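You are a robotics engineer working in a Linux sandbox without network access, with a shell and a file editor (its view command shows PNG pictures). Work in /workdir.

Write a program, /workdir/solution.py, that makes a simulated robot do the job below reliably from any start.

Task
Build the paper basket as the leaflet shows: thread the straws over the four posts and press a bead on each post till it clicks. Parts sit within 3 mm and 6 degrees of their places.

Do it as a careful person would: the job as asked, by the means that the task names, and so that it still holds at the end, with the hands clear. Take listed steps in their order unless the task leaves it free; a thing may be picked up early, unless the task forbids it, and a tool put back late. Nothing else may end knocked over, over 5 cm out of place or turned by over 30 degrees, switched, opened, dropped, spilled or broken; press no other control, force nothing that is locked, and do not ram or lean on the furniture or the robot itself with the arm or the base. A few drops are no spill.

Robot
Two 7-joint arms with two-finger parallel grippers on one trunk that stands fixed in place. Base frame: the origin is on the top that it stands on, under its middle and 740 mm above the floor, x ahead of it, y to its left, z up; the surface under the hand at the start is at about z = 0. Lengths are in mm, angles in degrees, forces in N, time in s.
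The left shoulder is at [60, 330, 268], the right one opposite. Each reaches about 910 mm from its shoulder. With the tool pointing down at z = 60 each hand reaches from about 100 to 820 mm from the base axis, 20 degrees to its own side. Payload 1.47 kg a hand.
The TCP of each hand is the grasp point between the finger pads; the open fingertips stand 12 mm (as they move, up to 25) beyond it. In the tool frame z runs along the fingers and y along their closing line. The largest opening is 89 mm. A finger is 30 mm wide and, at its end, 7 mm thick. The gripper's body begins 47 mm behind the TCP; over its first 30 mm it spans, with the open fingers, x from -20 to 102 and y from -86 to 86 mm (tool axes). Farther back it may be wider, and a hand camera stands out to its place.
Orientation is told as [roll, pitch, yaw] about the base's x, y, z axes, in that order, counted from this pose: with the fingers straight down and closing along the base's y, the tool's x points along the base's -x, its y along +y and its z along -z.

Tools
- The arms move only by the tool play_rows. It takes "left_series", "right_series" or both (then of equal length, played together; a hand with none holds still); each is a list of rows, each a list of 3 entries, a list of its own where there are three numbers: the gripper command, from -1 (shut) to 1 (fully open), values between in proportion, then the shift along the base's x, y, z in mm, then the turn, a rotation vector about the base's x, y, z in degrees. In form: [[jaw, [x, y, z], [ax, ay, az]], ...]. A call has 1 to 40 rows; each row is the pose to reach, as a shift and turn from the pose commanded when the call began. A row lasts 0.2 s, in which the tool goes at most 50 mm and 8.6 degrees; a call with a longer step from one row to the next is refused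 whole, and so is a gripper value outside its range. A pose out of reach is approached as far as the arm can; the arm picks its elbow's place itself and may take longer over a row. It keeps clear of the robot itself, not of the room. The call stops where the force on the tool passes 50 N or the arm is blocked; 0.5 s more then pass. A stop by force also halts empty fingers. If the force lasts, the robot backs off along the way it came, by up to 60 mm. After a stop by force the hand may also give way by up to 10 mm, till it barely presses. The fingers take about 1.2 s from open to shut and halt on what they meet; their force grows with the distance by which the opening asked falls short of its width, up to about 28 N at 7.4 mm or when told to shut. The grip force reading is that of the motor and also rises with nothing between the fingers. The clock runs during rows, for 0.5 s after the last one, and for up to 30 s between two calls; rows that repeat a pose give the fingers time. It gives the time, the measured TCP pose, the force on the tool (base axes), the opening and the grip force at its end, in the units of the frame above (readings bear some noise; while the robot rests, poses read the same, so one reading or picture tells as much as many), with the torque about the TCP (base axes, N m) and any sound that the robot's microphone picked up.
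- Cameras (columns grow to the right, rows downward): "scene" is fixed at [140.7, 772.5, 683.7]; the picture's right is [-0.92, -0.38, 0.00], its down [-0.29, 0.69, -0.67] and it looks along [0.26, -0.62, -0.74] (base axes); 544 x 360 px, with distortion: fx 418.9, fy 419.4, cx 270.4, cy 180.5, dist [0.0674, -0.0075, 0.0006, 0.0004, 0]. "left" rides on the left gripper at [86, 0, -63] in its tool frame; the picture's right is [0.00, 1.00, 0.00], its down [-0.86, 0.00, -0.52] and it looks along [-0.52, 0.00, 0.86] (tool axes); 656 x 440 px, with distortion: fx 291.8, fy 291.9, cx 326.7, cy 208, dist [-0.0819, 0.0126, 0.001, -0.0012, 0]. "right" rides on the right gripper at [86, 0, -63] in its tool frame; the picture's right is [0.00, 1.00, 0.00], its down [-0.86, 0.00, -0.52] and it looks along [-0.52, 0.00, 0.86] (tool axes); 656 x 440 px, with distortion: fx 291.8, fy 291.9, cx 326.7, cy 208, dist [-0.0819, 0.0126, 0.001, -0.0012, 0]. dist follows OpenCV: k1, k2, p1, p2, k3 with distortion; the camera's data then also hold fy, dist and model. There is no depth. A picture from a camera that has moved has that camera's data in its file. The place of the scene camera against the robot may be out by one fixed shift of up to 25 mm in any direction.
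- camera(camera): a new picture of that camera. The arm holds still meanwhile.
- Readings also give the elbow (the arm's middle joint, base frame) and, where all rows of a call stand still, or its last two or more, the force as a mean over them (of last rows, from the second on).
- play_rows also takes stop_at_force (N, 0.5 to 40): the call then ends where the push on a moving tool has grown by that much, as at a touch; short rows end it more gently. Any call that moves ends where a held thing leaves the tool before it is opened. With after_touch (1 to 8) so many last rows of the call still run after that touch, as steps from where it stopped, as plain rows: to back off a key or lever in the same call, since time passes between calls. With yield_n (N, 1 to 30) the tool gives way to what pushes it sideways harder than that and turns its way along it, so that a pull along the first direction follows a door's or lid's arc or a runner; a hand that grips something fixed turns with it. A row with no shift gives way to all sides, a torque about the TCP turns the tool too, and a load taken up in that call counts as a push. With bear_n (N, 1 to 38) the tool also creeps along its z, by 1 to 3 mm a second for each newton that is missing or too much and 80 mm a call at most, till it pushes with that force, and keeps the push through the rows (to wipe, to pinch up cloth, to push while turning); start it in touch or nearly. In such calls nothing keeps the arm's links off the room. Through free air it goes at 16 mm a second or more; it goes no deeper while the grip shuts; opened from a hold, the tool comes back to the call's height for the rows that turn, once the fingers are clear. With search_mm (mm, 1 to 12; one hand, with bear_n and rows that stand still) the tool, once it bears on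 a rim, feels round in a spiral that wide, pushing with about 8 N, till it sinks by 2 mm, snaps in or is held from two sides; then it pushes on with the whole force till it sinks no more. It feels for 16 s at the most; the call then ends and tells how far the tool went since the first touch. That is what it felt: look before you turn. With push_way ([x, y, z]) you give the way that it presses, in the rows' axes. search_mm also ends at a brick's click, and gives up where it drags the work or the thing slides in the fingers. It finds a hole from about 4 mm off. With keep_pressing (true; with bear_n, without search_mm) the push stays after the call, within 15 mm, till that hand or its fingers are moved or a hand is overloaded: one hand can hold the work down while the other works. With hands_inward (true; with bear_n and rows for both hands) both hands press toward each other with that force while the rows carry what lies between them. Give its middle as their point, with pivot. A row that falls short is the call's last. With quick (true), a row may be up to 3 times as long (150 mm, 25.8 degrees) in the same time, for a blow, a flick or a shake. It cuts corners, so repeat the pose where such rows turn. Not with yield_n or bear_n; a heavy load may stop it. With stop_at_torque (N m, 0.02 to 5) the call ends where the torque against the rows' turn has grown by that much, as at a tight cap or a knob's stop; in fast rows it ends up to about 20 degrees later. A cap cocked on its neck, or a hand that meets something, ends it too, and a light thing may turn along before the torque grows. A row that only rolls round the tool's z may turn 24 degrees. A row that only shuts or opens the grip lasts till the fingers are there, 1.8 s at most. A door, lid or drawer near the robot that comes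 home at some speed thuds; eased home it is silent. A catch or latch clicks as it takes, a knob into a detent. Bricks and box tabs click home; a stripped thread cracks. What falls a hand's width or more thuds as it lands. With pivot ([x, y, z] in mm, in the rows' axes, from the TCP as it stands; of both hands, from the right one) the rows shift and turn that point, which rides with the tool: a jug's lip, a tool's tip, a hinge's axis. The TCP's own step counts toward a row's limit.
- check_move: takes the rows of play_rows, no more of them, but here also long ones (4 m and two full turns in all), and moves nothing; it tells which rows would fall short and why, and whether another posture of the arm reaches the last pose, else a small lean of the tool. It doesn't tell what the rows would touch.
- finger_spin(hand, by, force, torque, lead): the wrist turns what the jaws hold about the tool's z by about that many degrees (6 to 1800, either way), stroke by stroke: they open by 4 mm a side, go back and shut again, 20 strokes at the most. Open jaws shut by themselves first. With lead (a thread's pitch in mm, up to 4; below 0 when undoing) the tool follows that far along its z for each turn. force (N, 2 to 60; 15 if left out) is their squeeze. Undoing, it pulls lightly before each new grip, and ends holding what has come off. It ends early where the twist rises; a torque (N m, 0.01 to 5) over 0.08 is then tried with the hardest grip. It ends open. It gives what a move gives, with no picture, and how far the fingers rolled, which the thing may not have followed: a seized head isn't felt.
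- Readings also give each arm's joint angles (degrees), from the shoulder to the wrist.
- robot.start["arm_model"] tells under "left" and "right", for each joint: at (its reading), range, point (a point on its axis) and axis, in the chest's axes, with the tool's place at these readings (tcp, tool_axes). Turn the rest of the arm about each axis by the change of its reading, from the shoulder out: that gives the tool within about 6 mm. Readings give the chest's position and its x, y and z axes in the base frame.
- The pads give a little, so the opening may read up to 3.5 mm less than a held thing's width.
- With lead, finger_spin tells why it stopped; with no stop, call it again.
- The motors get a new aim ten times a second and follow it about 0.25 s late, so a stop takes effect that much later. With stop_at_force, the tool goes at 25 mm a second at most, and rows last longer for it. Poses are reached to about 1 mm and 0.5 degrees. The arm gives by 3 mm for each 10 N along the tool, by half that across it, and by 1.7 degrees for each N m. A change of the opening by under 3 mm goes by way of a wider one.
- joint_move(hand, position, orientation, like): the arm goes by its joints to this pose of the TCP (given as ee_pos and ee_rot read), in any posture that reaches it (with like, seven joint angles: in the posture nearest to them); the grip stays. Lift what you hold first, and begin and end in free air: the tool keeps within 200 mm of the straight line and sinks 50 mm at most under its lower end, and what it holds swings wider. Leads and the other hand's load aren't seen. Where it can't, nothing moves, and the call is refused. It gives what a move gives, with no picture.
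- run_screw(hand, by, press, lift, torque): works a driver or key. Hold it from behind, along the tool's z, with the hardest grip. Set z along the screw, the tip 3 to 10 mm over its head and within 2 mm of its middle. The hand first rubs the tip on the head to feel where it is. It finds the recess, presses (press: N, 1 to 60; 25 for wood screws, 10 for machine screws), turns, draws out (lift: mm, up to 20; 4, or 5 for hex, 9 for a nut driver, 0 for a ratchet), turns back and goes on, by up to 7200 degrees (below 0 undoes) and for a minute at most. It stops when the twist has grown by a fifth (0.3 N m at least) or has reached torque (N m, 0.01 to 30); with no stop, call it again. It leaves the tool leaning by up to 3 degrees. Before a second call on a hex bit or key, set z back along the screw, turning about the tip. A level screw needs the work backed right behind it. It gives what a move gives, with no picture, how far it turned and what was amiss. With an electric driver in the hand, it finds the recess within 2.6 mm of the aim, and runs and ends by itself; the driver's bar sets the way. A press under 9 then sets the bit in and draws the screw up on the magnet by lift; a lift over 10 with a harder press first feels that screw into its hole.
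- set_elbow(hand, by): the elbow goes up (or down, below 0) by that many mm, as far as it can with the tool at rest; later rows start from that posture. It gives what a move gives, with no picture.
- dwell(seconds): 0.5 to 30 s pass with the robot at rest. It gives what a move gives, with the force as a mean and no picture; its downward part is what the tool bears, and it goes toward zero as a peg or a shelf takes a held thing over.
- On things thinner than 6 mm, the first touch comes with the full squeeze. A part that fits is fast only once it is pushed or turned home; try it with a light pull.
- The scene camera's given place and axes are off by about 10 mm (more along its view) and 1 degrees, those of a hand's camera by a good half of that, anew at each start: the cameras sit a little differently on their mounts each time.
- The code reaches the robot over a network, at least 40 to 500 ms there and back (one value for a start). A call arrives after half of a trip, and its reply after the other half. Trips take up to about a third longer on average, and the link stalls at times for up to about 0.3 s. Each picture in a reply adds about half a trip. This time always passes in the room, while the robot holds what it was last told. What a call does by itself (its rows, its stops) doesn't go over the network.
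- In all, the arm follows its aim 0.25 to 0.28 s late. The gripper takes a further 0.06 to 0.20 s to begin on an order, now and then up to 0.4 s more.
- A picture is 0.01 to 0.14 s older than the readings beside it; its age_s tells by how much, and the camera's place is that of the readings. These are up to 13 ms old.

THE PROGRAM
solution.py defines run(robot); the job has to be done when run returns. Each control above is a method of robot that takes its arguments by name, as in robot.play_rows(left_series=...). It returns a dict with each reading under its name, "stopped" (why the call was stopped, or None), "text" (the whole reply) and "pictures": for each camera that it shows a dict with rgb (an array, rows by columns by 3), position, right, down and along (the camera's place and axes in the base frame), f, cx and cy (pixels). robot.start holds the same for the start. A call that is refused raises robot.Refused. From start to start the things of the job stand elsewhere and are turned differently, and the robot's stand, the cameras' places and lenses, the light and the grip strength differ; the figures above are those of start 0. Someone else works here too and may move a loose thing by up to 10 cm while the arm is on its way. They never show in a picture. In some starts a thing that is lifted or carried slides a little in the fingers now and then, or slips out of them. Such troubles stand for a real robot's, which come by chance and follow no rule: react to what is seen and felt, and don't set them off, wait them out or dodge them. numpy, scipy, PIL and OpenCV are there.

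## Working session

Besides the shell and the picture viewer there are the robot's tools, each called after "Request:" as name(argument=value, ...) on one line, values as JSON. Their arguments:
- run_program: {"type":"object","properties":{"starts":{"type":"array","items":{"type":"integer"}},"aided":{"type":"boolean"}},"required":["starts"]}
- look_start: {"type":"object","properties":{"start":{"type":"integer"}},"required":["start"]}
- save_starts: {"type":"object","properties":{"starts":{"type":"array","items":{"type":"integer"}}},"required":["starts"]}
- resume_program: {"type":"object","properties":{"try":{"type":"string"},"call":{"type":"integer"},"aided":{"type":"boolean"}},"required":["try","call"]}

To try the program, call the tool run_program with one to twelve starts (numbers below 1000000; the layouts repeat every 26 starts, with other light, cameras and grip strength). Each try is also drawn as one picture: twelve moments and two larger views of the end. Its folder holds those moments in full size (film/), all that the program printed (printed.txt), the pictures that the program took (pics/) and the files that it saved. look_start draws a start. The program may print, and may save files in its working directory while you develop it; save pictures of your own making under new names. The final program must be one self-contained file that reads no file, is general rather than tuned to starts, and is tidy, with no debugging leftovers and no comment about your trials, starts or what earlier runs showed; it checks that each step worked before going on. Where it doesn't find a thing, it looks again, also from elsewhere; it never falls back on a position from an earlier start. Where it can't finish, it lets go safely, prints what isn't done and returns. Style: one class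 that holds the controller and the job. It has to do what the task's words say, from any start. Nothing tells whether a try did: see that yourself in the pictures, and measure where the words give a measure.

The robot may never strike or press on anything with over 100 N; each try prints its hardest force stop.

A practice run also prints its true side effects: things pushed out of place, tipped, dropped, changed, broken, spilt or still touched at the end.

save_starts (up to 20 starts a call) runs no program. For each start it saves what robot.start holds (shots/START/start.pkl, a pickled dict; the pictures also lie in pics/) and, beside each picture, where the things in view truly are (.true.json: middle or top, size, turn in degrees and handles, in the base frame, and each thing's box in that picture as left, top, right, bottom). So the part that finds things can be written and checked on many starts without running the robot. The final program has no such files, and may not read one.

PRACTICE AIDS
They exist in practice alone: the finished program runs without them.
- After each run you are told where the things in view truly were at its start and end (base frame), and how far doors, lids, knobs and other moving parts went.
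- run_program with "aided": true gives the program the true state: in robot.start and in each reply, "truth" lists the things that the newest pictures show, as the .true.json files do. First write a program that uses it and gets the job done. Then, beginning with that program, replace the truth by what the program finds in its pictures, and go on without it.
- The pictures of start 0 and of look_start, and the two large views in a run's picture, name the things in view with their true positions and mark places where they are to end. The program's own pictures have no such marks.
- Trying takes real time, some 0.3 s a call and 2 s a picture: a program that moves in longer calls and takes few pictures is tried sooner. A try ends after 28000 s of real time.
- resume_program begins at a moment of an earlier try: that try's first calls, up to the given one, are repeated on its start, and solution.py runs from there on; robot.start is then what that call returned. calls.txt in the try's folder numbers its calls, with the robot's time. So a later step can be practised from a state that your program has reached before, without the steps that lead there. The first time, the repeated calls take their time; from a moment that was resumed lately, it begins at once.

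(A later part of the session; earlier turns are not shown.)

```bash
cd /workdir && wc -l main.py && sed -n 1,400p main.py
```

```text
943 main.py
"""Build the straw basket with the left arm and its hand camera.

The camera's mount is calibrated on the basket's base.  Each part is then found, gripped upright
(parts close to the arm's column are first shifted outward with a leaning hand), measured in the
fingers together with the posts, and lowered by feel.  Lengths are in mm, angles in degrees.
A pose of the hand is (x, y, z, yaw, lean, roll); a box is (middle, axes, half sizes).
"""
from itertools import product
from types import SimpleNamespace

import cv2
import numpy as np
from scipy.optimize import least_squares
from scipy.spatial.transform import Rotation

# The kit, and the leaflet's layers from the bottom up; the first runs from left to right.
LAYERS = ("blue", "black", "purple", "black", "teal")
STRAW_HALF = np.array([64.0, 6.5, 5.5])
BEAD_HALF = np.array([8.5, 8.5, 7.5])
HOLE_RADIUS = 2.6
PLATE_HALF, PLATE_TOP = 66.0, 8.0
POST_OFFSET, POST_RADIUS, POST_TOP = 50.0, 1.9, 77.0
POSTS = POST_OFFSET * np.array([(1, 1, 0), (-1, 1, 0), (-1, -1, 0), (1, -1, 0)])
LAYER_HEIGHT = 2 * STRAW_HALF[2]

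# The robot.
COLUMN = np.array([60.0, 330.0])
TOOL_DOWN = np.diag([-1.0, 1.0, -1.0])
FULL_OPENING = 89.0
FINGER_REACH = 25.0
FINGER_HALF_WIDTH = 15.0
TIP_GAP = 2.0
SAFE_Z = 120.0
WRIST_LENGTH = 170.0
UPRIGHT_RADIUS = 205.0

# The map of the table.
MAP_ORIGIN, MAP_SIZE, MAP_Z = np.array([40.0, -140.0]), (560, 780), 6.0
SURVEY = ((290, 430, 220), (290, 90, 220))
UNKNOWN, TABLE, PLATE, WOOD, OTHER = range(5)
LABEL = {"blue": 5, "black": 6, "purple": 7, "teal": 8, "bead": 9}
UP = np.array([0.0, 0.0, 1.0])


class Trouble(Exception):
    """A step cannot be done."""


def turn(yaw, lean=0.0, roll=0.0):
    return Rotation.from_euler("ZYX", [yaw, lean, roll], degrees=True).as_matrix()


def heading(angle):
    return np.array([np.cos(np.radians(angle)), np.sin(np.radians(angle)), 0.0])


def wrap(angle, period=360.0):
    return (angle + period / 2) % period - period / 2


def polar(point):
    """Distance and bearing of a point from the left arm's column."""
    d = np.asarray(point)[:2] - COLUMN
    return np.hypot(*d), np.degrees(np.arctan2(d[1], d[0]))


def wound(yaw, point):
    """The same yaw, wound so that the wrist's last joint stays in its range at this point."""
    middle = polar(point)[1] - 180
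    return middle + wrap(yaw - middle)


def hand_pose(point, yaw, lean=0.0, roll=0.0):
    return np.array([*point, wound(yaw, point), lean, roll])


def at_height(pose, z):
    return np.array([pose[0], pose[1], z, *pose[3:]])


def wrist(pose):
    return pose[:3] + turn(*pose[3:]) @ UP * WRIST_LENGTH


def way_out(pose, slant):
    """The poses by which the hand leaves a place: a little up, then up and back toward where it leans."""
    near = at_height(pose, pose[2] + 20)
    far = at_height(pose, SAFE_Z)
    far[:3] += slant * (SAFE_Z - near[2]) * np.tan(np.radians(pose[4])) * heading(pose[3])
    return near, far


def tool_axes(pose):
    return turn(*pose[3:]) @ TOOL_DOWN


def hand_boxes(pose, opening):
    """Boxes round the fingers, their linkage, the gripper's body and the camera."""
    gap = opening / 2
    tip = FINGER_REACH - 13 * (opening / FULL_OPENING) ** 3
    spans = [((-40, -55, -200), (40, 55, -77)), ((20, -18, -110), (104, 18, -47))]
    for side in (-1, 1):
        spans += [((-15, side * gap, tip - 24), (15, side * (gap + 7.5), tip)),
                  ((-16, side * gap, tip - 50), (16, side * (gap + 15), tip - 20)),
                  ((-20, side * (gap - 1), -77), (20, side * (gap + 42), tip - 48))]
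    axes = tool_axes(pose)
    return [(pose[:3] + axes @ np.add(a, b) / 2, axes, np.abs(np.subtract(b, a)) / 2) for a, b in spans]


def box_distance(points, box):
    """Signed distance of points from a box."""
    middle, axes, half = box
    d = np.abs((points - middle) @ axes) - half
    return np.linalg.norm(np.maximum(d, 0), axis=1) + np.minimum(d.max(axis=1), 0)


def hidden(points, eye, boxes, margin=1.5):
    """Which of the points the boxes hide from the eye."""
    result = np.zeros(len(points), bool)
    for middle, axes, half in boxes:
        start, ray = (eye - middle) @ axes, (points - eye) @ axes + 1e-9
        a, b = (-half - margin - start) / ray, (half + margin - start) / ray
        enter, leave = np.minimum(a, b).max(axis=1), np.maximum(a, b).min(axis=1)
        result |= (enter < leave) & (enter < 1) & (leave > 0)
    return result


def colour_labels(image):
    """A label for each pixel of a picture in which the table is (1, 1, 1)."""
    hue, sat, value = cv2.split(cv2.cvtColor(cv2.GaussianBlur(image, (0, 0), 0.7), cv2.COLOR_RGB2HSV))
    labels = np.full(hue.shape, OTHER, np.uint8)
    labels[sat < 0.22] = TABLE
    labels[(hue > 20) & (hue < 50) & (sat > 0.18)] = WOOD
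    labels[(hue > 38) & (hue < 65) & (sat > 0.52)] = LABEL["bead"]
    labels[(hue > 175) & (hue <= 200) & (sat > 0.4)] = LABEL["teal"]
    labels[(hue > 200) & (hue <= 226) & (sat > 0.33)] = PLATE
    labels[(hue > 200) & (hue <= 226) & (sat > 0.73)] = LABEL["blue"]
    labels[(hue > 226) & (hue < 265) & (sat > 0.3)] = LABEL["purple"]
    labels[(value < 0.33) & (value * sat < 0.08)] = LABEL["black"]
    return labels


def sample(image, pixels, mode=cv2.INTER_LINEAR):
    """The image's values at a two-dimensional array of pixels."""
    return cv2.remap(image, pixels.astype(np.float32), None, mode, borderMode=cv2.BORDER_REPLICATE)


def outline(*pieces):
    """Join pieces (points, tangents, outward normals, colour step across the edge) of an outline."""
    columns = zip(*[[np.broadcast_to(np.asarray(a, float), piece[0].shape) for a in piece] for piece in pieces])
    return SimpleNamespace(**dict(zip(("points", "tangents", "normals", "steps"), map(np.concatenate, columns))))


def circle(middle, radius, angles, step=(0, 0, 0)):
    a = np.radians(angles)
    out = np.stack([np.cos(a), np.sin(a), 0 * a], axis=1)
    return middle + radius * out, np.cross(UP, out), out, step


def bead_edges(middle, eye):
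    """Pieces of the outline of an upright bead as the eye sees it: its silhouette and its hole."""
    rims = outline(*[circle(middle + UP * z * s, radius, np.arange(0, 360, 10), (0.5, 0.5, -1))
                     for radius, z in ((6.65, BEAD_HALF[2]), (8.35, 5.05)) for s in (-1, 1)])
    rays = (rims.points - eye) @ np.linalg.svd([middle - eye])[2].T
    hull = cv2.convexHull((1000 * rays[:, 1:] / rays[:, :1]).astype(np.float32), returnPoints=False).ravel()
    hole = circle(middle + UP * 6.6 * np.sign((eye - middle)[2]), 2.2, np.arange(0, 360, 20), (-0.7, -0.7, 0))
    return [(rims.points[hull], rims.tangents[hull], rims.points[hull] - middle, rims.steps[hull]), hole]


def leaflet_steps():
    """Kind, middle, yaw and half sizes of the parts in the base's axes, in the order of building."""
    steps = []
    for layer, kind in enumerate(LAYERS):
        yaw, z = 90.0 * (layer % 2), PLATE_TOP + (layer + 0.5) * LAYER_HEIGHT
        steps += [(kind, side * POST_OFFSET * heading(yaw + 90) + z * UP, yaw, STRAW_HALF) for side in (1, -1)]
    z = PLATE_TOP + len(LAYERS) * LAYER_HEIGHT + BEAD_HALF[2]
    steps += [("bead", post + z * UP, 0.0, BEAD_HALF) for post in POSTS]
    return [SimpleNamespace(kind=kind, middle=middle, yaw=yaw, half=half) for kind, middle, yaw, half in steps]


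def straws_in(cells):
    """Middle and yaw of each whole straw among the map cells of one colour."""
    found = []
    while len(cells) > 700:
        best = (0, None, None)
        for yaw in range(0, 180, 2):
            across = cells @ heading(yaw + 90)[:2]
            low = across.min()
            counts = np.convolve(np.bincount((across - low).astype(int), minlength=13), np.ones(13), "same")
            if counts.max() > best[0]:
                best = (counts.max(), yaw, low + counts.argmax() + 0.5)
        if best[0] < 700:
            break
        near = np.abs(cells @ heading(best[1] + 90)[:2] - best[2]) < 11
        band, cells = cells[near], cells[~near]
        axis = np.linalg.eigh(np.cov(band.T))[1][:, 1]
        low, high = np.percentile(band @ axis, [1, 99])
        if 116 < high - low < 142 and len(band) > 8 * (high - low):
            middle = band.mean(axis=0)
            middle += axis * ((low + high) / 2 - middle @ axis)
            found.append((middle, np.degrees(np.arctan2(axis[1], axis[0]))))
    return found


class BasketBuilder:
    def __init__(self, robot):
        self.robot = robot
        self.reading = robot.start
        self.opening = FULL_OPENING
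        self.aim = self.measured(self.reading["left_joint angles"][6] - 180 + polar(self.reading["left_ee_pos"])[1])
        self.aim_variance = 0.1
        picture, axes = robot.start["pictures"]["left"], tool_axes(self.aim)
        given = axes.T @ np.array([picture["right"], picture["down"], picture["along"]]).T
        self.mount_axes = Rotation.from_matrix(given).as_matrix()
        self.mount_place = axes.T @ (picture["position"] - self.aim[:3])
        self.mount_error = np.zeros(6)
        self.base = None
        self.placed = []
        self.held = None
        self.map = np.full(MAP_SIZE, UNKNOWN, np.uint8)
        self.cells = np.stack(np.indices(MAP_SIZE), axis=-1) + MAP_ORIGIN

    # ------------------------------------------------------------------ moving

    def measured(self, yaw_near=None):
        roll, lean, yaw = self.reading["left_ee_rot"]
        yaw_near = self.aim[3] if yaw_near is None else yaw_near
        return np.array([*self.reading["left_ee_pos"], yaw_near + wrap(yaw - yaw_near), lean, roll])

    @staticmethod
    def path(start, goal, step):
        """Poses from start to goal on which the wrist swings round the arm's column."""
        first, last = (np.array([*polar(wrist(pose)), *pose[2:]]) for pose in (start, goal))

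        def poses(count):
            for r, bearing, z, *angles in np.linspace(first, last, count + 1):
                place = COLUMN + (r * heading(bearing) - turn(*angles) @ UP * WRIST_LENGTH)[:2]
                yield np.array([*place, z, *angles])

        length = 8 * np.linalg.norm(np.diff([pose[:3] for pose in poses(8)], axis=0), axis=1).max()
        return list(poses(int(max(length / step, np.linalg.norm((last - first)[3:]) / 8)) + 1))[1:]

    def rows(self, poses):
        jaw, back = 2 * self.opening / FULL_OPENING - 1, turn(*self.aim[3:]).T
        rows, last = [], np.zeros(3)
        for pose in poses:
            vector = Rotation.from_matrix(turn(*pose[3:]) @ back).as_rotvec(degrees=True)
            if np.linalg.norm(vector - last) > 180:
                vector *= 1 - 360 / np.linalg.norm(vector)
            rows.append([jaw, (pose[:3] - self.aim[:3]).tolist(), vector.tolist()])
            last = vector
        return rows

    def play(self, poses, **options):
        """Run through the poses; tells whether the hand got to the last one."""
        for first in range(0, len(poses), 40):
            chunk = poses[first:first + 40]
            self.reading = self.robot.play_rows(left_series=self.rows(chunk), **options)
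            self.report(chunk[-1])
            if self.reading["stopped"] or "out of reach" in self.reading["text"]:
                self.aim = self.measured(wound(self.reading["left_ee_rot"][2], self.reading["left_ee_pos"]))
                self.aim_variance = 1.0
                return False
            # Every landing has its own small error, so the commanded pose is estimated over many.
            noise = min(0.5 + np.linalg.norm(chunk[-1][:3] - self.aim[:3]) / 100, 1.5) ** 2
            gain = self.aim_variance / (self.aim_variance + noise)
            self.aim = chunk[-1].copy()
            self.aim[:3] += gain * (self.reading["left_ee_pos"] - self.aim[:3])
            self.aim_variance = self.aim_variance * (1 - gain) + 0.003
        return True

    def report(self, goal):
        pass

    def move(self, goal, step=45.0, rest=0, **options):
        return self.play(self.path(self.aim, goal, step) + [goal] * rest, **options)

    def feel_down(self, z, force, step=4.0):
        """Lower the hand to z; tells whether it got there without a touch."""
        return self.move(at_height(self.aim, z), step, stop_at_force=force)

    def route(self, start, goal):
        """Up, across above the posts, and down to the goal."""
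        stops = [start, at_height(start, max(start[2], SAFE_Z)), at_height(goal, max(goal[2], SAFE_Z)), goal]
        return [pose for a, b in zip(stops, stops[1:]) if np.abs(a - b).max() > 0.01 for pose in self.path(a, b, 45.0)]

    def travel(self, goal):
        return self.play(self.route(self.aim, goal) + [goal])

    def in_reach(self, way):
        near, far = way_out(way.pose, way.slant)
        poses = self.route(self.aim, far)
        poses = poses[::len(poses) // 30 + 1] + [far] + self.path(far, near, 45.0) + [way.pose]
        return "fall short" not in self.robot.check_move(left_series=self.rows(poses))["text"]

    def withdraw(self, slant=0):
        near, far = way_out(self.aim, slant)
        return self.play(self.path(self.aim, near, 15.0) + self.path(near, far, 45.0))

    def grip(self, opening):
        self.opening = opening
        self.reading = self.robot.play_rows(left_series=self.rows([self.aim] * 2))
        self.report(self.aim)
        return self.reading["left_opening"]

    def park_right_arm(self):
        shift = np.array([300.0, -300.0, 350.0]) - self.reading["right_ee_pos"]
        count = int(np.linalg.norm(shift) / 45) + 1
        self.reading = self.robot.play_rows(
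            right_series=[[1, (shift * (i + 1) / count).tolist(), [0, 0, 0]] for i in range(count)])

    # ------------------------------------------------------------------ seeing

    def camera_pose(self, view, error=None):
        error = self.mount_error if error is None else error
        axes = view.axes @ self.mount_axes @ Rotation.from_rotvec(error[3:], degrees=True).as_matrix()
        return view.pose[:3] + view.axes @ (self.mount_place + error[:3]), axes

    def project(self, view, points, error=None):
        """Pixels of points; those that the lens cannot show land far outside the picture."""
        eye, axes = self.camera_pose(view, error)
        seen = (points - eye) @ axes
        x, y = (np.clip(seen[..., i] / np.maximum(seen[..., 2], 1e-3), -2, 2) for i in (0, 1))
        lens = view.lens
        k1, k2, p1, p2, k3 = lens["dist"]
        r = x * x + y * y
        gain = 1 + r * (k1 + r * (k2 + r * k3))
        return np.stack([lens["cx"] + lens["f"] * (x * gain + 2 * p1 * x * y + p2 * (r + 2 * x * x)),
                         lens["cy"] + lens["fy"] * (y * gain + p1 * (r + 2 * y * y) + 2 * p2 * x * y)], axis=-1)

    @staticmethod
    def in_picture(view, pixels, margin=3):
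        return ((pixels > margin) & (pixels < np.array(view.labels.shape[::-1]) - margin - 1)).all(axis=-1)

    def look(self):
        picture = self.robot.camera(camera="left")["pictures"]["left"]
        pose = self.measured()
        view = SimpleNamespace(lens=picture, pose=pose, axes=tool_axes(pose), labels=picture["rgb"][..., 0],
                               hand=hand_boxes(pose, self.reading["left_opening"]))
        floor = np.dstack([self.cells[80:400:5, 120:680:5], np.zeros((64, 112))]).reshape(-1, 3)
        pixels = self.project(view, floor)
        pixels = pixels[self.in_picture(view, pixels) & ~hidden(floor, self.camera_pose(view)[0], view.hand[2:])]
        colours = picture["rgb"][tuple(pixels.astype(int).T[::-1])] if len(pixels) > 200 else picture["rgb"][::4, ::4]
        colours = colours.reshape(-1, 3).astype(np.float32)
        grey = colours[(np.ptp(colours, axis=1) < 0.25 * colours.max(axis=1)) & (colours.min(axis=1) > 45)]
        grey = grey[grey.sum(axis=1) >= np.percentile(grey.sum(axis=1), 30)] if len(grey) else colours
        view.image = picture["rgb"].astype(np.float32) / np.median(grey, axis=0)
        view.labels = colour_labels(view.image)
        return view

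    def from_above(self, view, z, boxes=(), step=1):
        """The view's labels on the cells of the map, lifted to a height."""
        eye = self.camera_pose(view)[0]
        cells = self.cells[::step, ::step]
        points = np.dstack([cells, np.full(cells.shape[:2], z)])
        pixels = self.project(view, points)
        coarse = points[::2, ::2]
        covered = hidden(coarse.reshape(-1, 3), eye, view.hand[2:] + list(boxes), 2.5).reshape(coarse.shape[:2])
        good = self.in_picture(view, pixels) & ~np.kron(covered, np.ones((2, 2), bool))
        good &= np.linalg.norm(cells - eye[:2], axis=-1) < 1.45 * eye[2]
        return np.where(good, sample(view.labels, pixels, cv2.INTER_NEAREST), UNKNOWN).astype(np.uint8)

    def chart(self, view):
        """Enter what the view shows of the table in the map."""
        boxes = self.placed_boxes() + self.post_boxes() + ([self.held_box(view.pose)] if self.held else [])
        seen = self.from_above(view, MAP_Z, boxes)
        self.map = np.where(seen == UNKNOWN, self.map, seen)
        return seen

    def loose_parts(self, kind, labels=None):
        """Middle and yaw of the parts of one kind that lie on the table."""
        mask = (self.map if labels is None else labels) == LABEL[kind]
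        cells = np.column_stack([self.cells[mask], np.full(mask.sum(), PLATE_TOP / 2)])
        mask[mask] = box_distance(cells, self.plate_box()) > 2
        mask = cv2.morphologyEx(mask.astype(np.uint8), cv2.MORPH_OPEN, np.ones((3, 3), np.uint8))
        count, groups, stats, _ = cv2.connectedComponentsWithStats(
            cv2.morphologyEx(mask, cv2.MORPH_CLOSE, np.ones((7, 7), np.uint8)))
        found = []
        for group in range(1, count):
            area = stats[group, cv2.CC_STAT_AREA]
            if area < 150:
                continue
            cells = self.cells[groups == group]
            if kind != "bead":
                found += straws_in(cells)
            elif 190 < area < 520 and stats[group, 2:4].max() < 31:
                found.append((cells.mean(axis=0), 0.0))
        return found

    def find_edges(self, view, edge, window):
        """For each point of an outline: whether an edge is near, its pixel and the outline's normal."""
        pixels = self.project(view, edge.points)
        along = self.project(view, edge.points + 0.1 * edge.tangents) - pixels
        along /= np.linalg.norm(along, axis=1, keepdims=True) + 1e-12
        out = along[:, ::-1] * [-1, 1]
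        out *= np.sign(np.sum((self.project(view, edge.points + 0.1 * edge.normals) - pixels) * out, axis=1))[:, None]
        offsets = np.arange(-window - 1, window + 1.01, 0.5)
        line = pixels[:, None] + offsets[:, None] * out[:, None]
        profile = sum(sample(view.image, line + d * along[:, None]) for d in (-0.7, 0, 0.7)) / 3
        drop = profile[:, :-2] - profile[:, 2:]
```

```bash
cd /workdir && sed -n 400,800p main.py; cat dev/tail.py; cat dev/mk.sh; cat dev/ed.py
```

```text
        drop = profile[:, :-2] - profile[:, 2:]
        signed = np.einsum("nsc,nc->ns", drop, edge.steps)
        strength = np.where(edge.steps.any(axis=1)[:, None], signed, np.linalg.norm(drop, axis=2))
        strength = cv2.GaussianBlur(strength.astype(np.float32), (5, 1), 1.0)
        peak = strength[:, 1:-1].argmax(axis=1) + 1
        before, top, after = (strength[np.arange(len(peak)), peak + d] for d in (-1, 0, 1))
        offset = offsets[peak + 1] + 0.25 * (before - after) / np.minimum(before - 2 * top + after, -1e-6)
        good = (top > 0.02) & (top >= before) & (top >= after) & self.in_picture(view, pixels)
        return good, pixels + offset[:, None] * out, out

    def fit(self, views, guess, outline_of, place, windows, prior, mount=False):
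        """Fit the numbers that place an outline in the views.

        outline_of(view, numbers) gives the visible outline in the thing's own axes, place(view, numbers)
        these axes and their origin, and prior(numbers) further residuals.  With mount, the last six
        numbers are the camera mount's error.  Gives the numbers and how many points fit, of how many.
        """
        numbers, kept = np.array(guess, float), self.mount_error
        for window in windows:
            matches, total = [], 0
            if mount:
                self.mount_error = numbers[-6:]
            for view in views:
                own = outline_of(view, numbers)
                origin, axes = place(view, numbers)
                total += len(own.points)
                if len(own.points):
                    edge = outline((origin + own.points @ axes.T, own.tangents @ axes.T, own.normals @ axes.T, own.steps))
                    good, pixels, out = self.find_edges(view, edge, window)
                    matches.append((view, own.points[good], pixels[good], out[good]))
            self.mount_error = kept
            if sum(len(match[1]) for match in matches) < 8:
                return numbers, 0, max(total, 1)

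            def misses(n):
                parts = []
                for view, points, pixels, out in matches:
                    origin, axes = place(view, n)
                    shown = self.project(view, origin + points @ axes.T, n[-6:] if mount else None)
                    parts.append(np.sum((shown - pixels) * out, axis=1))
                return np.concatenate(parts)

            scale = max(0.35, window / 8)
            numbers = least_squares(lambda n: np.concatenate([np.arcsinh(misses(n) / scale), prior(n)]), numbers,
                                    x_scale="jac", max_nfev=12, xtol=1e-5, ftol=1e-4).x
        self.last_fit = (matches, misses(numbers))
        return numbers, int(np.sum(np.abs(misses(numbers)) < 0.8)), total

    # ------------------------------------------------------------------ the basket

    def on_base(self, point, base=None):
        x, y, yaw = self.base if base is None else base[:3]
        return np.array([x, y, 0]) + turn(yaw) @ point

    def plate_box(self):
        return self.on_base(UP * PLATE_TOP / 2), turn(self.base[2]), np.array([PLATE_HALF, PLATE_HALF, PLATE_TOP / 2])

    def post_boxes(self):
        half = np.array([POST_RADIUS, POST_RADIUS, POST_TOP / 2])
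        return [(self.on_base(post + UP * half[2]), np.eye(3), half) for post in POSTS]

    def placed_boxes(self, base=None, steps=None):
        base = self.base if base is None else base
        return [(self.on_base(step.middle, base), turn(base[2] + step.yaw), step.half)
                for step in (self.placed if steps is None else steps)]

    def held_box(self, pose):
        axes = tool_axes(pose)
        return pose[:3] + axes @ self.held.middle, axes @ self.held.axes, self.held.half + 1

    def shown(self, view, edge, base, steps=None):
        """The part of an outline, given in the base's axes, that the view shows."""
        points = self.on_base(np.zeros(3), base) + edge.points @ turn(base[2]).T
        boxes = view.hand[2:] + self.placed_boxes(base, steps) + ([self.held_box(view.pose)] if self.held else [])
        free = self.in_picture(view, self.project(view, points)) & ~hidden(points, self.camera_pose(view)[0], boxes)
        return tuple(a[free] for a in vars(edge).values())

    def base_outline(self, view, base):
        """The posts' flanks, the plate's upper edges (unless a narrow face blurs them) and the beads."""
        eye = (self.camera_pose(view)[0] - self.on_base(np.zeros(3), base)) @ turn(base[2])
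        heights = np.concatenate([np.arange(12, 52, 4), np.arange(52, 74.1)])[:, None]
        radii = np.interp(heights, [POST_TOP - 5.5, POST_TOP], [POST_RADIUS, 0.6])
        pieces = []
        for i, post in enumerate(POSTS):
            out, along = heading(90 * i), heading(90 * i + 90)
            points = out * (PLATE_HALF - 0.2) + UP * (PLATE_TOP - 0.6) + np.linspace(-62, 62, 32)[:, None] * along
            face = view.lens["f"] * PLATE_TOP * ((eye - points) @ out) / np.sum((eye - points) ** 2, axis=1)
            pieces.append((points[(face < 0.8) | (face > 4)], along, out, (-1, 0, 1)))
            side = np.cross(UP, post - eye) / np.linalg.norm((post - eye)[:2])
            pieces += [(post + heights * UP + s * radii * side, UP, s * side, (1, 0, -1)) for s in (-1, 1)]
        beads = [piece for step in self.placed if step.kind == "bead" for piece in bead_edges(step.middle, eye)[:1]]
        return outline(self.shown(view, outline(*pieces), base),
                       *[self.shown(view, outline(bead), base, []) for bead in beads])

    def place_base(self, view, base):
        return self.on_base(np.zeros(3), base), turn(base[2])

    def spot_base(self, view):
        """The base's rough pose, from the colours of the plate and of the uppermost straws."""
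        patches = [(PLATE, 1, UP * PLATE_TOP, 0.0, (PLATE_HALF, PLATE_HALF))]
        patches += [(LABEL[step.kind], 3, step.middle, step.yaw, step.half[:2])
                    for step in self.placed if step.kind != "bead"][-4:]
        scores = []
        for label, weight, middle, _, _ in patches:
            seen = self.from_above(view, middle[2], step=2)
            scores.append(weight * ((seen == label) - 1.5 * (seen == TABLE)).astype(np.float32))
        offsets = (np.stack(np.indices((101, 101)), axis=-1) - 50) * 2.0
        best = (500, None)
        for yaw in np.arange(-45, 45, 3) + (-90.0 if self.base is None else self.base[2]):
            match = 0
            for score, (_, _, middle, own_yaw, half) in zip(scores, patches):
                inside = np.abs((offsets @ turn(yaw)[:2, :2] - middle[:2]) @ turn(own_yaw)[:2, :2]) < half
                match += cv2.filter2D(score, -1, inside.all(axis=-1).astype(np.float32), borderType=cv2.BORDER_CONSTANT)
            if match.max() > best[0]:
                i, j = np.unravel_index(match.argmax(), match.shape)
                best = (match.max(), np.array([*self.cells[2 * i, 2 * j], yaw]))
        return best[1]

    def locate_base(self, view, guess):
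        """Measure the base in the view; tells whether it is within a few mm of the guess."""
        best = (0.6, None)
        for windows in ((4, 2.5), (12, 6, 3, 2.5)):
            base, good, total = self.fit([view], guess, self.base_outline, self.place_base, windows, lambda b: (b - guess) / 5)
            print("  base", base.round(2), good, total)
            if good > 25 and good / total > best[0]:
                best = (good / total, base)
            if best[0] > 0.85:
                break
        if best[1] is not None:
            self.base = best[1]
        return best[1] is not None

    def find_base(self):
        """Look for the base anew, from above and from several sides."""
        for yaw in (-90, -270, -180):
            radius, bearing = polar(self.base)
            self.travel(hand_pose((*(COLUMN + max(radius, 240) * heading(bearing)[:2]), 190), bearing + yaw, 15))
            view = self.look()
            guess = self.spot_base(view)
            if guess is not None and self.locate_base(view, guess):
                self.chart(view)
                return
        raise Trouble("the base was lost from sight")

    def calibrate(self):
        """Find the base and, from views all round it, the error of the camera's mount."""
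        self.base = None
        for point in ((340, 260), (300, 420), (300, 100)):
            self.travel(hand_pose((*point, 230), -90))
            views = [self.look()]
            self.base = self.spot_base(views[0])
            if self.base is not None:
                break
        else:
            return False
        radius, bearing = polar(self.base)
        middle = COLUMN + max(radius, 240) * heading(bearing)[:2]
        poses = [hand_pose((*middle, z), bearing + yaw, lean) for z, yaw, lean in ((125, -280, 0), (190, -180, 15), (125, -80, 0))]
        for pose in poses + [hand_pose(point, -90) for point in SURVEY]:
            self.travel(pose)
            views.append(self.look())
        numbers = guess = np.concatenate([self.base, np.zeros(6)])
        for some, windows in ((views[:4], (26, 16, 8, 4)), (views, (8, 4, 2.5))):
            numbers, good, total = self.fit(some, numbers, self.base_outline, self.place_base, windows,
                                            lambda n: (n - guess) / [50, 50, 50, 8, 8, 8, 1, 1, 1], mount=True)
        print("calibration", numbers.round(2), good, total)
        if good < 0.75 * total:
            return False
        self.base, self.mount_error = numbers[:3], numbers[3:]
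        for view in views:
            self.chart(view)
        return True

    def survey(self, yaw):
        for point in SURVEY:
            self.travel(hand_pose(point, yaw))
            view = self.look()
            self.chart(view)

    # ------------------------------------------------------------------ picking up

    def obstacles(self, near, own):
        """Points on everything round a place, other than the box that is to be gripped."""
        mask = (self.map > TABLE) & (np.linalg.norm(self.cells - near[:2], axis=-1) < 150)
        mask = cv2.morphologyEx(mask.astype(np.uint8), cv2.MORPH_OPEN, np.ones((3, 3), np.uint8)) > 0
        mask[::2] = mask[:, ::2] = False
        low = np.column_stack([self.cells[mask], np.full(mask.sum(), 11.0)])
        low = low[(box_distance(low, own) > 4) & (box_distance(low, self.plate_box()) > 4)]
        points = [low]
        for middle, axes, half in [self.plate_box()] + self.post_boxes() + self.placed_boxes():
            grid = np.meshgrid(*[np.linspace(-h, h, int(h / 4) + 2) for h in half])
            points.append(middle + np.stack(grid, axis=-1).reshape(-1, 3) @ axes.T)
        return np.concatenate(points)

    @staticmethod
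    def clearance(pose, opening, obstacles):
        return min(box_distance(obstacles, box).min() for box in hand_boxes(pose, opening))

    @staticmethod
    def part_box(kind, middle, yaw):
        half = BEAD_HALF if kind == "bead" else STRAW_HALF
        return np.array([*middle[:2], half[2]]), turn(yaw), half

    @staticmethod
    def grip_pose(middle, yaw, lean, shift):
        """The hand's pose for a grip this far from a part's middle, toward where the hand leans."""
        corner = FINGER_HALF_WIDTH * np.array([np.cos(np.radians(lean)), np.sin(np.radians(lean))]) * (lean != 0)
        tip = np.array([*middle[:2], TIP_GAP + corner[1]]) + (shift - corner[0]) * heading(yaw)
        return hand_pose(tip + turn(yaw, lean) @ UP * FINGER_REACH, yaw, lean)

    def room_for(self, way, part, obstacles):
        """How near the hand comes to the obstacles, and the lifted part on its way out."""
        near, far = way_out(way.pose, way.slant)
        room = self.clearance(way.pose, way.opening, obstacles)
        tall = obstacles[obstacles[:, 2] > 15]
        for pose in np.linspace(near, far, 5):
            carried = (part[0] + (pose - way.pose)[:3], *part[1:])
            room = min(room, self.clearance(pose, way.opening, tall) - 2, box_distance(tall, carried).min() - 2)
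        return room

    def grips(self, kind, middle, yaw):
        """Ways to grip a part, the best first; the upright ones at its middle serve for placing it."""
        part = self.part_box(kind, middle, yaw)
        obstacles = self.obstacles(middle, part)
        radius, bearing = polar(middle)
        yaws = bearing - np.arange(30, 331, 15) if kind == "bead" else (yaw, yaw + 180)
        shifts = (0,) if kind == "bead" else (0, 25, -25, 50, -50)
        ways = []
        for lean, slant in ((0, 0), (20, 0), (35, 1), (35, 0), (50, 1), (50, 0)):
            for hand_yaw, shift in product(yaws, shifts):
                pose = self.grip_pose(middle, hand_yaw, lean, shift)
                reach = polar(wrist(pose))[0]
                twist = abs(wrap(hand_yaw - polar(wrist(pose))[1] - 180))
                if reach < UPRIGHT_RADIUS - 15 * (lean != 0) or twist > 165:
                    continue
                for play in (13, 8):
                    way = SimpleNamespace(pose=pose, opening=2 * part[2][1] + play, shift=shift, slant=slant)
                    way.room = self.room_for(way, part, obstacles)
                    way.cost = (8 * max(0, 3 - way.room) + (13 - play) + 40 * (lean != 0 or shift != 0) + lean / 5
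                                + max(0, 235 - reach) / 3 * (lean != 0) + max(0, twist - 125) / 3
                                + abs(pose[3] - self.aim[3]) / 90 + abs(shift) / 20 - 3 * slant)
                    ways.append(way)
                    if way.room > 3:
                        break
            if ways and min(way.cost for way in ways) < 20:
                break
        return sorted(ways, key=lambda way: way.cost)

    def choose_grip(self, kind, middle, yaw):
        for way in self.grips(kind, middle, yaw)[:40]:
            if self.in_reach(way):
                return way
        return None

    def find(self, kind):
        """Middle and yaw of the handiest part of a kind; the table is searched again if the map has none."""
        for yaw in (None, -90, -270, -180):
            if yaw is not None:
                self.survey(yaw)
            parts = self.loose_parts(kind)
            if parts:
                return max(parts, key=lambda part: min(polar(part[0])[0], 260) - np.linalg.norm(part[0] - self.base[:2]) / 10)
        raise Trouble(f"no {kind} part is to be seen")

    def pick(self, kind):
        """Try once to grip a part of a kind; gives the grip that holds it, or None."""
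        middle, yaw = self.find(kind)
        for _ in range(3):
            way = self.choose_grip(kind, middle, yaw)
            if way is None:
                raise Trouble(f"a {kind} part lies out of reach")
            self.opening = way.opening
            self.travel(way_out(way.pose, way.slant)[1])
            view = self.look()
            if len(self.base_outline(view, self.base).points) > 90 and not self.locate_base(view, self.base):
                self.find_base()
                return None
            parts = self.loose_parts(kind, self.chart(view))
            if not parts:
                return None
            expected = middle
            middle, yaw = min(parts, key=lambda part: np.linalg.norm(part[0] - expected))
            print("  seen", kind, middle.round(1), round(yaw, 1), "grip", way.pose.round(1), way.shift, way.opening, round(way.room, 1), way.slant)
            if np.linalg.norm(middle - expected) < 8:
                break
        else:
            return None
        hand_yaw = way.pose[3] if kind == "bead" else way.pose[3] + wrap(yaw - way.pose[3], 180)
        way.pose = self.grip_pose(middle, hand_yaw, way.pose[4], way.shift)
        if self.move(way_out(way.pose, way.slant)[0], 25.0):
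            self.move(way.pose, 5.0, stop_at_force=4)
        if np.linalg.norm((self.measured() - way.pose)[:3]) > 4:
            self.withdraw(way.slant)
            return None
        width = self.grip(0.0)
        place, axes, half = self.part_box(kind, middle, hand_yaw)
        pose = self.measured()
        if not 2 * half[1] - 4 < width < 2 * half[1] + 3:
            self.let_go(way)
            return None
        in_hand = (place - pose[:3]) @ tool_axes(pose) * [1, 0, 1]
        self.held = SimpleNamespace(kind=kind, middle=in_hand, axes=tool_axes(pose).T @ axes, half=half, width=width, felt=False)
        self.map[box_distance(np.dstack([self.cells, np.full(MAP_SIZE, 5.0)]).reshape(-1, 3), (place, axes, half)).reshape(MAP_SIZE) < 5] = TABLE
        self.withdraw(way.slant)
        return way

    def let_go(self, way):
        self.grip(way.opening)
        self.held = None
        self.withdraw(way.slant)

    def still_held(self):
        return self.reading["left_opening"] > self.held.width - 4

    def free_spots(self, way):
        """Poses at which to lay the held part down so that it can be gripped upright, the nearest first."""
        kind, start = self.held.kind, self.aim
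        room = cv2.distanceTransform((cv2.medianBlur(self.map, 5) == TABLE).astype(np.uint8), cv2.DIST_L2, 3)
        reach = np.linspace(-1, 1, 9)[:, None] * (0 if kind == "bead" else 62)
        spots = []
        for radius in range(int(UPRIGHT_RADIUS) + 25, 340, 15):
            for bearing in range(-80, 65, 5):
                middle = COLUMN + radius * heading(bearing)[:2]
                for swing in (0, -25, 25, -50, 50):
                    yaw = start[3] + swing
                    cells = (middle + reach * heading(yaw)[:2] - MAP_ORIGIN).astype(int)
                    if cells.min() < 30 or (cells >= MAP_SIZE).any() or middle[0] > 400:
                        continue
                    gap = room[tuple(cells.T)].min()
                    if gap > 24 and abs(wrap(yaw - bearing - 180)) < 160:
                        cost = np.linalg.norm(middle - start[:2]) + abs(swing) + 10 * max(0, 34 - gap)
                        spots.append((cost, middle, yaw))
        for _, middle, yaw in sorted(spots, key=lambda spot: spot[0])[:60]:
            part = self.part_box(kind, middle, yaw)
            spot = SimpleNamespace(pose=self.grip_pose(middle, yaw, way.pose[4], way.shift), opening=way.opening, slant=0)
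            if self.room_for(spot, part, self.obstacles(middle, part)) > 6:
                yield spot

    def lay_down(self, way):
        """Put the held part on a free spot of the table."""
        spot = next(filter(self.in_reach, self.free_spots(way)), None)
        if spot is None:
            raise Trouble("there is no free spot on the table")
        print("  lay down at", spot.pose.round())
        self.travel(way_out(spot.pose, 0)[0])
        self.feel_down(spot.pose[2] - 3, 3)
        self.let_go(spot)
        self.chart(self.look())

    def fetch(self, kind):
        """Come to hold a part of a kind upright at its middle."""
        for _ in range(8):
            way = self.pick(kind)
            if way and way.pose[4] == 0 and way.shift == 0:
                return way
            if way:
                self.lay_down(way)
        raise Trouble(f"no {kind} part could be gripped")

    # ------------------------------------------------------------------ measuring in the fingers

    @staticmethod
    def place_in_hand(view, numbers):
        """Origin and axes of a held part with this middle (in the tool's axes), pitch and yaw."""
        return view.pose[:3] + view.axes @ numbers[:3], view.axes @ turn(numbers[4], numbers[3]) @ TOOL_DOWN

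    @staticmethod
    def straw_outline(view, numbers):
        """The rims of the holes (without the arc through which the near one shows the ground), and the sides."""
        top, dark = UP * (STRAW_HALF[2] - 0.1), (-0.8, -0.8, -0.8)
        ahead, aside = heading(0), heading(90)
        pieces = [circle(top + POST_OFFSET * ahead, HOLE_RADIUS, np.arange(0, 360, 20), dark),
                  circle(top - POST_OFFSET * ahead, HOLE_RADIUS, np.arange(-120, 121, 10), dark)]
        pieces += [(np.linspace(-61, -24, 10)[:, None] * ahead + s * STRAW_HALF[1] * aside + 1.5 * UP, ahead, s * aside, (0, 0, 0))
                   for s in (-1, 1)]
        return outline(*pieces)

    def spot_holes(self, view):
        """Pixels of the held straw's far and near hole: the darkest round spots along its top."""
        along = np.arange(-105.0, 85.0, 0.5)
        line = self.held.middle * [0, 0, 1] - UP * STRAW_HALF[2] + along[:, None] * heading(0)
        spots = np.concatenate([circle(0, radius, np.arange(0, 360, 30))[0] for radius in (1.5, 3.9)])
        pixels = self.project(view, view.pose[:3] + (line[:, None] + spots) @ view.axes.T)
        shade = sample(view.image.sum(axis=2), pixels) + 0.03
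        score = np.log(np.percentile(shade[:, 12:], 15, axis=1) / np.percentile(shade[:, :12], 70, axis=1))
        score *= (sample(view.labels, pixels[:, 12:], cv2.INTER_NEAREST) == LABEL[self.held.kind]).mean(axis=1)
        score = np.convolve(score, np.ones(3) / 3, "same")
        return [pixels[np.where(side, score, -9).argmax()].mean(axis=0) for side in (along < -18, along > 18)]

    def measure_straw(self, view):
        guess = np.array([*self.held.middle, 0, 0])
        spotted = self.spot_holes(view)
        holes = UP * STRAW_HALF[2] + np.outer([POST_OFFSET, -POST_OFFSET], heading(0))

        def misses(n):
            origin, axes = self.place_in_hand(view, n)
            return [*(self.project(view, origin + holes @ axes.T) - spotted).ravel(), *(n - guess) / [50, 0.2, 0.2, 20, 0.2]]

        numbers = least_squares(misses, guess).x
        for slide in (0.02, 0.5):
            numbers, good, total = self.fit([view], numbers, self.straw_outline, self.place_in_hand, (4, 2.5, 2),


# ---- development only
import pickle as _pk, traceback as _tb
np.set_printoptions(suppress=True,linewidth=200)
class _Rec:
    def __init__(s,r): s.r=r; s.seen=[]; s.start=r.start; s.Refused=r.Refused; s.log=[('start',{},s.strip(r.start))]
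    @staticmethod
    def strip(rep):
        rep=dict(rep); rep['pictures']={c:{k:v for k,v in p.items() if k!='rgb'} for c,p in rep.get('pictures',{}).items()}; return rep
    def news(s,rep):
        out=[]; rd=[e[2] for e in s.log if 'left_ee_pos' in e[2]][-1]
        r,l,y=rd['left_ee_rot']; ax=turn(y,l,r)@TOOL_DOWN
        first=not s.seen
        for t in list(s.start.get('truth',[]) if first else [])+list(rep.get('truth',[])):
            c=np.array(t.get('centre',[0,0,0]),float); h=(c-rd['left_ee_pos'])@ax
            if np.linalg.norm(h-[0,0,20])<30 and rd['left_opening']<20: out.append('HELD %s tilt %s'%(h.round(1),t.get('tilt'))); continue
            if not any(n==t['name'] and np.linalg.norm(c-p)<2.5 for n,p in s.seen):
                s.seen.append((t['name'],c))
                if not first and c[1]>-30: out.append('%s %s y%s t%s'%(t['name'],c,t.get('yaw'),t.get('tilt')))
        return out or ''
    def __getattr__(s,n):
        def f(**kw):
            rep=getattr(s.r,n)(**kw); s.log.append((n,kw,s.strip(rep))); 
            if n=='play_rows' and 'left_series' in kw or n not in('play_rows','camera','check_move'):
                extra=[l.replace('the force on the tool changed by as much as was asked; the commanded pose now lies on the row\'s line, as far along as the tool got','touch')[:230] for l in rep['text'].split('\n') if not l.startswith(('left_','right_','chest','clock','left joints','right joints'))]
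                print('      .%d t%.0f'%(len(s.log)-1,rep['clock']),rep['left_ee_pos'],rep['left_ee_rot'],'F',rep['left_wrist_force'],'op',rep['left_opening'],{k:v for k,v in kw.items() if 'series' not in k} or '',extra or '')
            elif n=='camera': print('      .%d pic %d'%(len(s.log)-1,sum(e[0]=='camera' for e in s.log)),s.news(rep))
            elif n=='check_move' and 'short' in rep['text']: print('      .%d'%(len(s.log)-1),rep['text'][:150])
            return rep
        return f
_run=run
def run(robot):
    rec=_Rec(robot)
    try: _run(rec)
    except Exception: print(_tb.format_exc())
    finally: _pk.dump(rec.log,open('log.pkl','wb'))
cat /workdir/main.py /workdir/dev/tail.py $@ > /workdir/solution.py
import re
class Ed:
    def __init__(s,f='/workdir/main.py'): s.f=f; s.s=open(f).read()
    def rep(s,a,b,cnt=1):
        assert s.s.count(a)>=1,a
        s.s=s.s.replace(a,b) if cnt==0 else s.s.replace(a,b,cnt)
    def fn(s,name,new,indent='    '):
        m=re.search(r'(?ms)^(?:%s@staticmethod\n)?%sdef %s\(.*?(?=^\n%s(?:def |@|# --)|^\n\n\S|\Z)'%(indent,indent,name,indent),s.s)
        assert m,name
        s.s=s.s[:m.start()]+(new.strip('\n')+'\n' if new.strip() else '')+s.s[m.end()+(0 if new.strip() else 1):]
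    def save(s): open(s.f,'w').write(s.s)
```

```bash
cd /workdir && sed -n 800,950p main.py
```

```text
            numbers, good, total = self.fit([view], numbers, self.straw_outline, self.place_in_hand, (4, 2.5, 2),
                                            lambda n: (n - guess) / [20, 1, slide, 10, 1])
            print("  in hand", guess.round(2), numbers.round(2), good, total)
            if abs(numbers[3]) < 1 or self.held.felt:
                break
        return numbers if good > 0.5 * total else None

    def bead_outline(self, view, numbers):
        origin, axes = self.place_in_hand(view, numbers)
        return outline(*bead_edges(np.zeros(3), (self.camera_pose(view)[0] - origin) @ axes))

    def measure_bead(self, view):
        guess = np.array([*self.held.middle, 0, 0])
        numbers, good, total = self.fit([view], guess, self.bead_outline, self.place_in_hand, (24, 12, 5, 2.5),
                                        lambda n: (n - guess) / [20, 2, 2, 10, 0.01])
        print("  free", numbers.round(2), good, total)
        slide = 2 if abs(numbers[2] - guess[2]) > 2 and not self.held.felt else 0.01
        tilt = 10 if abs(numbers[3]) > 4 else 0.01
        numbers, good, total = self.fit([view], numbers, self.bead_outline, self.place_in_hand, (2.5, 2),
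                                        lambda n: (n - guess) / [20, 2, slide, tilt, 0.01])
        print("  in hand", guess.round(2), numbers.round(2), good, total)
        return numbers if good > 0.5 * total else None

    # ------------------------------------------------------------------ the job

    def hand_for(self, place, yaw, numbers):
        """The hand's pose that brings the held part, level, to a place."""
        pose = hand_pose(place, yaw + numbers[4], -numbers[3])
        pose[:3] -= tool_axes(pose) @ numbers[:3]
        return pose

    def hover(self, step):
        """The hand's pose above the basket for measuring, and its yaw against the base."""
        if step.kind == "bead":
            own_yaw = 180.0 * (step.middle[0] > 0)
            point = self.on_base(step.middle * [0, 0.6, 0])
        else:
            point = self.on_base(step.middle * 0.74)
            own_yaw = min(step.yaw, step.yaw + 180, key=lambda own: self.strain(point, self.base[2] + own))
        return hand_pose((*point[:2], SAFE_Z), self.base[2] + own_yaw), own_yaw

    def strain(self, point, yaw):
        yaw = wound(yaw, point)
        return max(abs(yaw - polar(point)[1] + 180), 115) + abs(yaw - self.aim[3]) / 20

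    def heard(self, sound):
        return any(line.startswith("heard") and sound in line for line in self.reading["text"].splitlines())

    def push_home(self, z):
        """Press a bead, ever harder, till it clicks; at about z the hand has it home."""
        for force in (3, 6, 10, 14):
            self.feel_down(z - 2.5 - 0.3 * force, force, 1.5)
            print("  pressed", force, round(self.measured()[2] - z, 1))
            if self.heard("snap"):
                return True
            if not z - 5 < self.measured()[2] < z + 8:
                break
        return False

    def mount(self, step):
        """Bring the held part down over its posts; tells whether it came to its place."""
        for nudge in (0, 0, 1.3, -1.3):
            pose, own_yaw = self.hover(step)
            self.travel(pose)
            view = self.look()
            if not self.still_held():
                return False
            numbers = self.measure_bead(view) if step.kind == "bead" else self.measure_straw(view)
            if numbers is None or abs(numbers[3]) > 12 or abs(numbers[0]) > 22:
                return False
            if not self.locate_base(view, self.base):
                self.find_base()
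                continue
            seat = self.hand_for(self.on_base(step.middle), self.base[2] + own_yaw, numbers + [nudge, 0, 0, 0, 0])
            tips = seat[2] + POST_TOP - step.middle[2] + step.half[2]
            self.play(self.path(self.aim, at_height(seat, max(SAFE_Z, tips + 4)), 20.0)
                      + [at_height(seat, z) for z in np.linspace(SAFE_Z, tips + 4, 3)[1:]])
            if not self.still_held():
                return False
            if step.kind == "bead":
                home = self.push_home(seat[2])
            else:
                if self.move(at_height(seat, tips - 14), 2.0, stop_at_force=3):
                    self.feel_down(seat[2] - 4, 5)
                home = abs(self.measured()[2] - seat[2]) < 3.5 and self.reading["stopped"] is not None
            print("  home" if home else "  blocked", (self.measured() - seat).round(1), round(self.measured()[2] - tips, 1))
            if not self.still_held():
                return False
            if home:
                return True
            lower = self.measured()[2] - tips + 0.5
            if abs(lower) < 4:
                self.held.middle = numbers[:3] + UP * lower * (abs(lower) > 1.2)
                self.held.felt = True
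        return False

    def colour_share(self, view, step):
        """How much of the top of a part's place shows the part's colour."""
        if step.kind == "bead":
            points = circle(step.middle + UP * step.half[2], 5.0, np.arange(0, 360, 20))[0]
        else:
            points = step.middle + UP * step.half[2] + np.concatenate(
                [np.linspace(-60, 60, 25)[:, None] * heading(step.yaw) + side * heading(step.yaw + 90) for side in (-2.5, 2.5)])
        points = self.shown(view, outline((points, UP, UP, UP)), self.base, [])[0]
        pixels = self.project(view, self.on_base(np.zeros(3)) + points @ turn(self.base[2]).T)
        return np.mean(sample(view.labels, pixels[None], cv2.INTER_NEAREST) == LABEL[step.kind]) if len(points) > 8 else 0.0

    def add(self, step):
        """Put one part in its place."""
        for _ in range(6):
            way = self.fetch(step.kind)
            if self.mount(step):
                self.let_go(way)
                print("  share", self.colour_share(self.look(), step))
                self.placed.append(step)
                return
            print("  NOT PLACED")
            if self.still_held():
                self.lay_down(way)
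            else:
                self.look()
                self.let_go(way)
                self.find_base()
                self.survey(-90)
        raise Trouble(f"a {step.kind} part could not be put in its place")

    def build(self):
        self.park_right_arm()
        self.opening = 26.0
        if not any(self.calibrate() for _ in range(3)):
            raise Trouble("the base was not found")
        for kind in LABEL:
            print(kind, [(m.round(1).tolist(), round(y)) for m, y in self.loose_parts(kind)])
        for index, step in enumerate(leaflet_steps()):
            print("part", index)
            self.add(step)
        self.travel(hand_pose((330, 400, 220), -90))


def run(robot):
    try:
        BasketBuilder(robot).build()
    except Trouble as trouble:
        print("Not done:", trouble)
```

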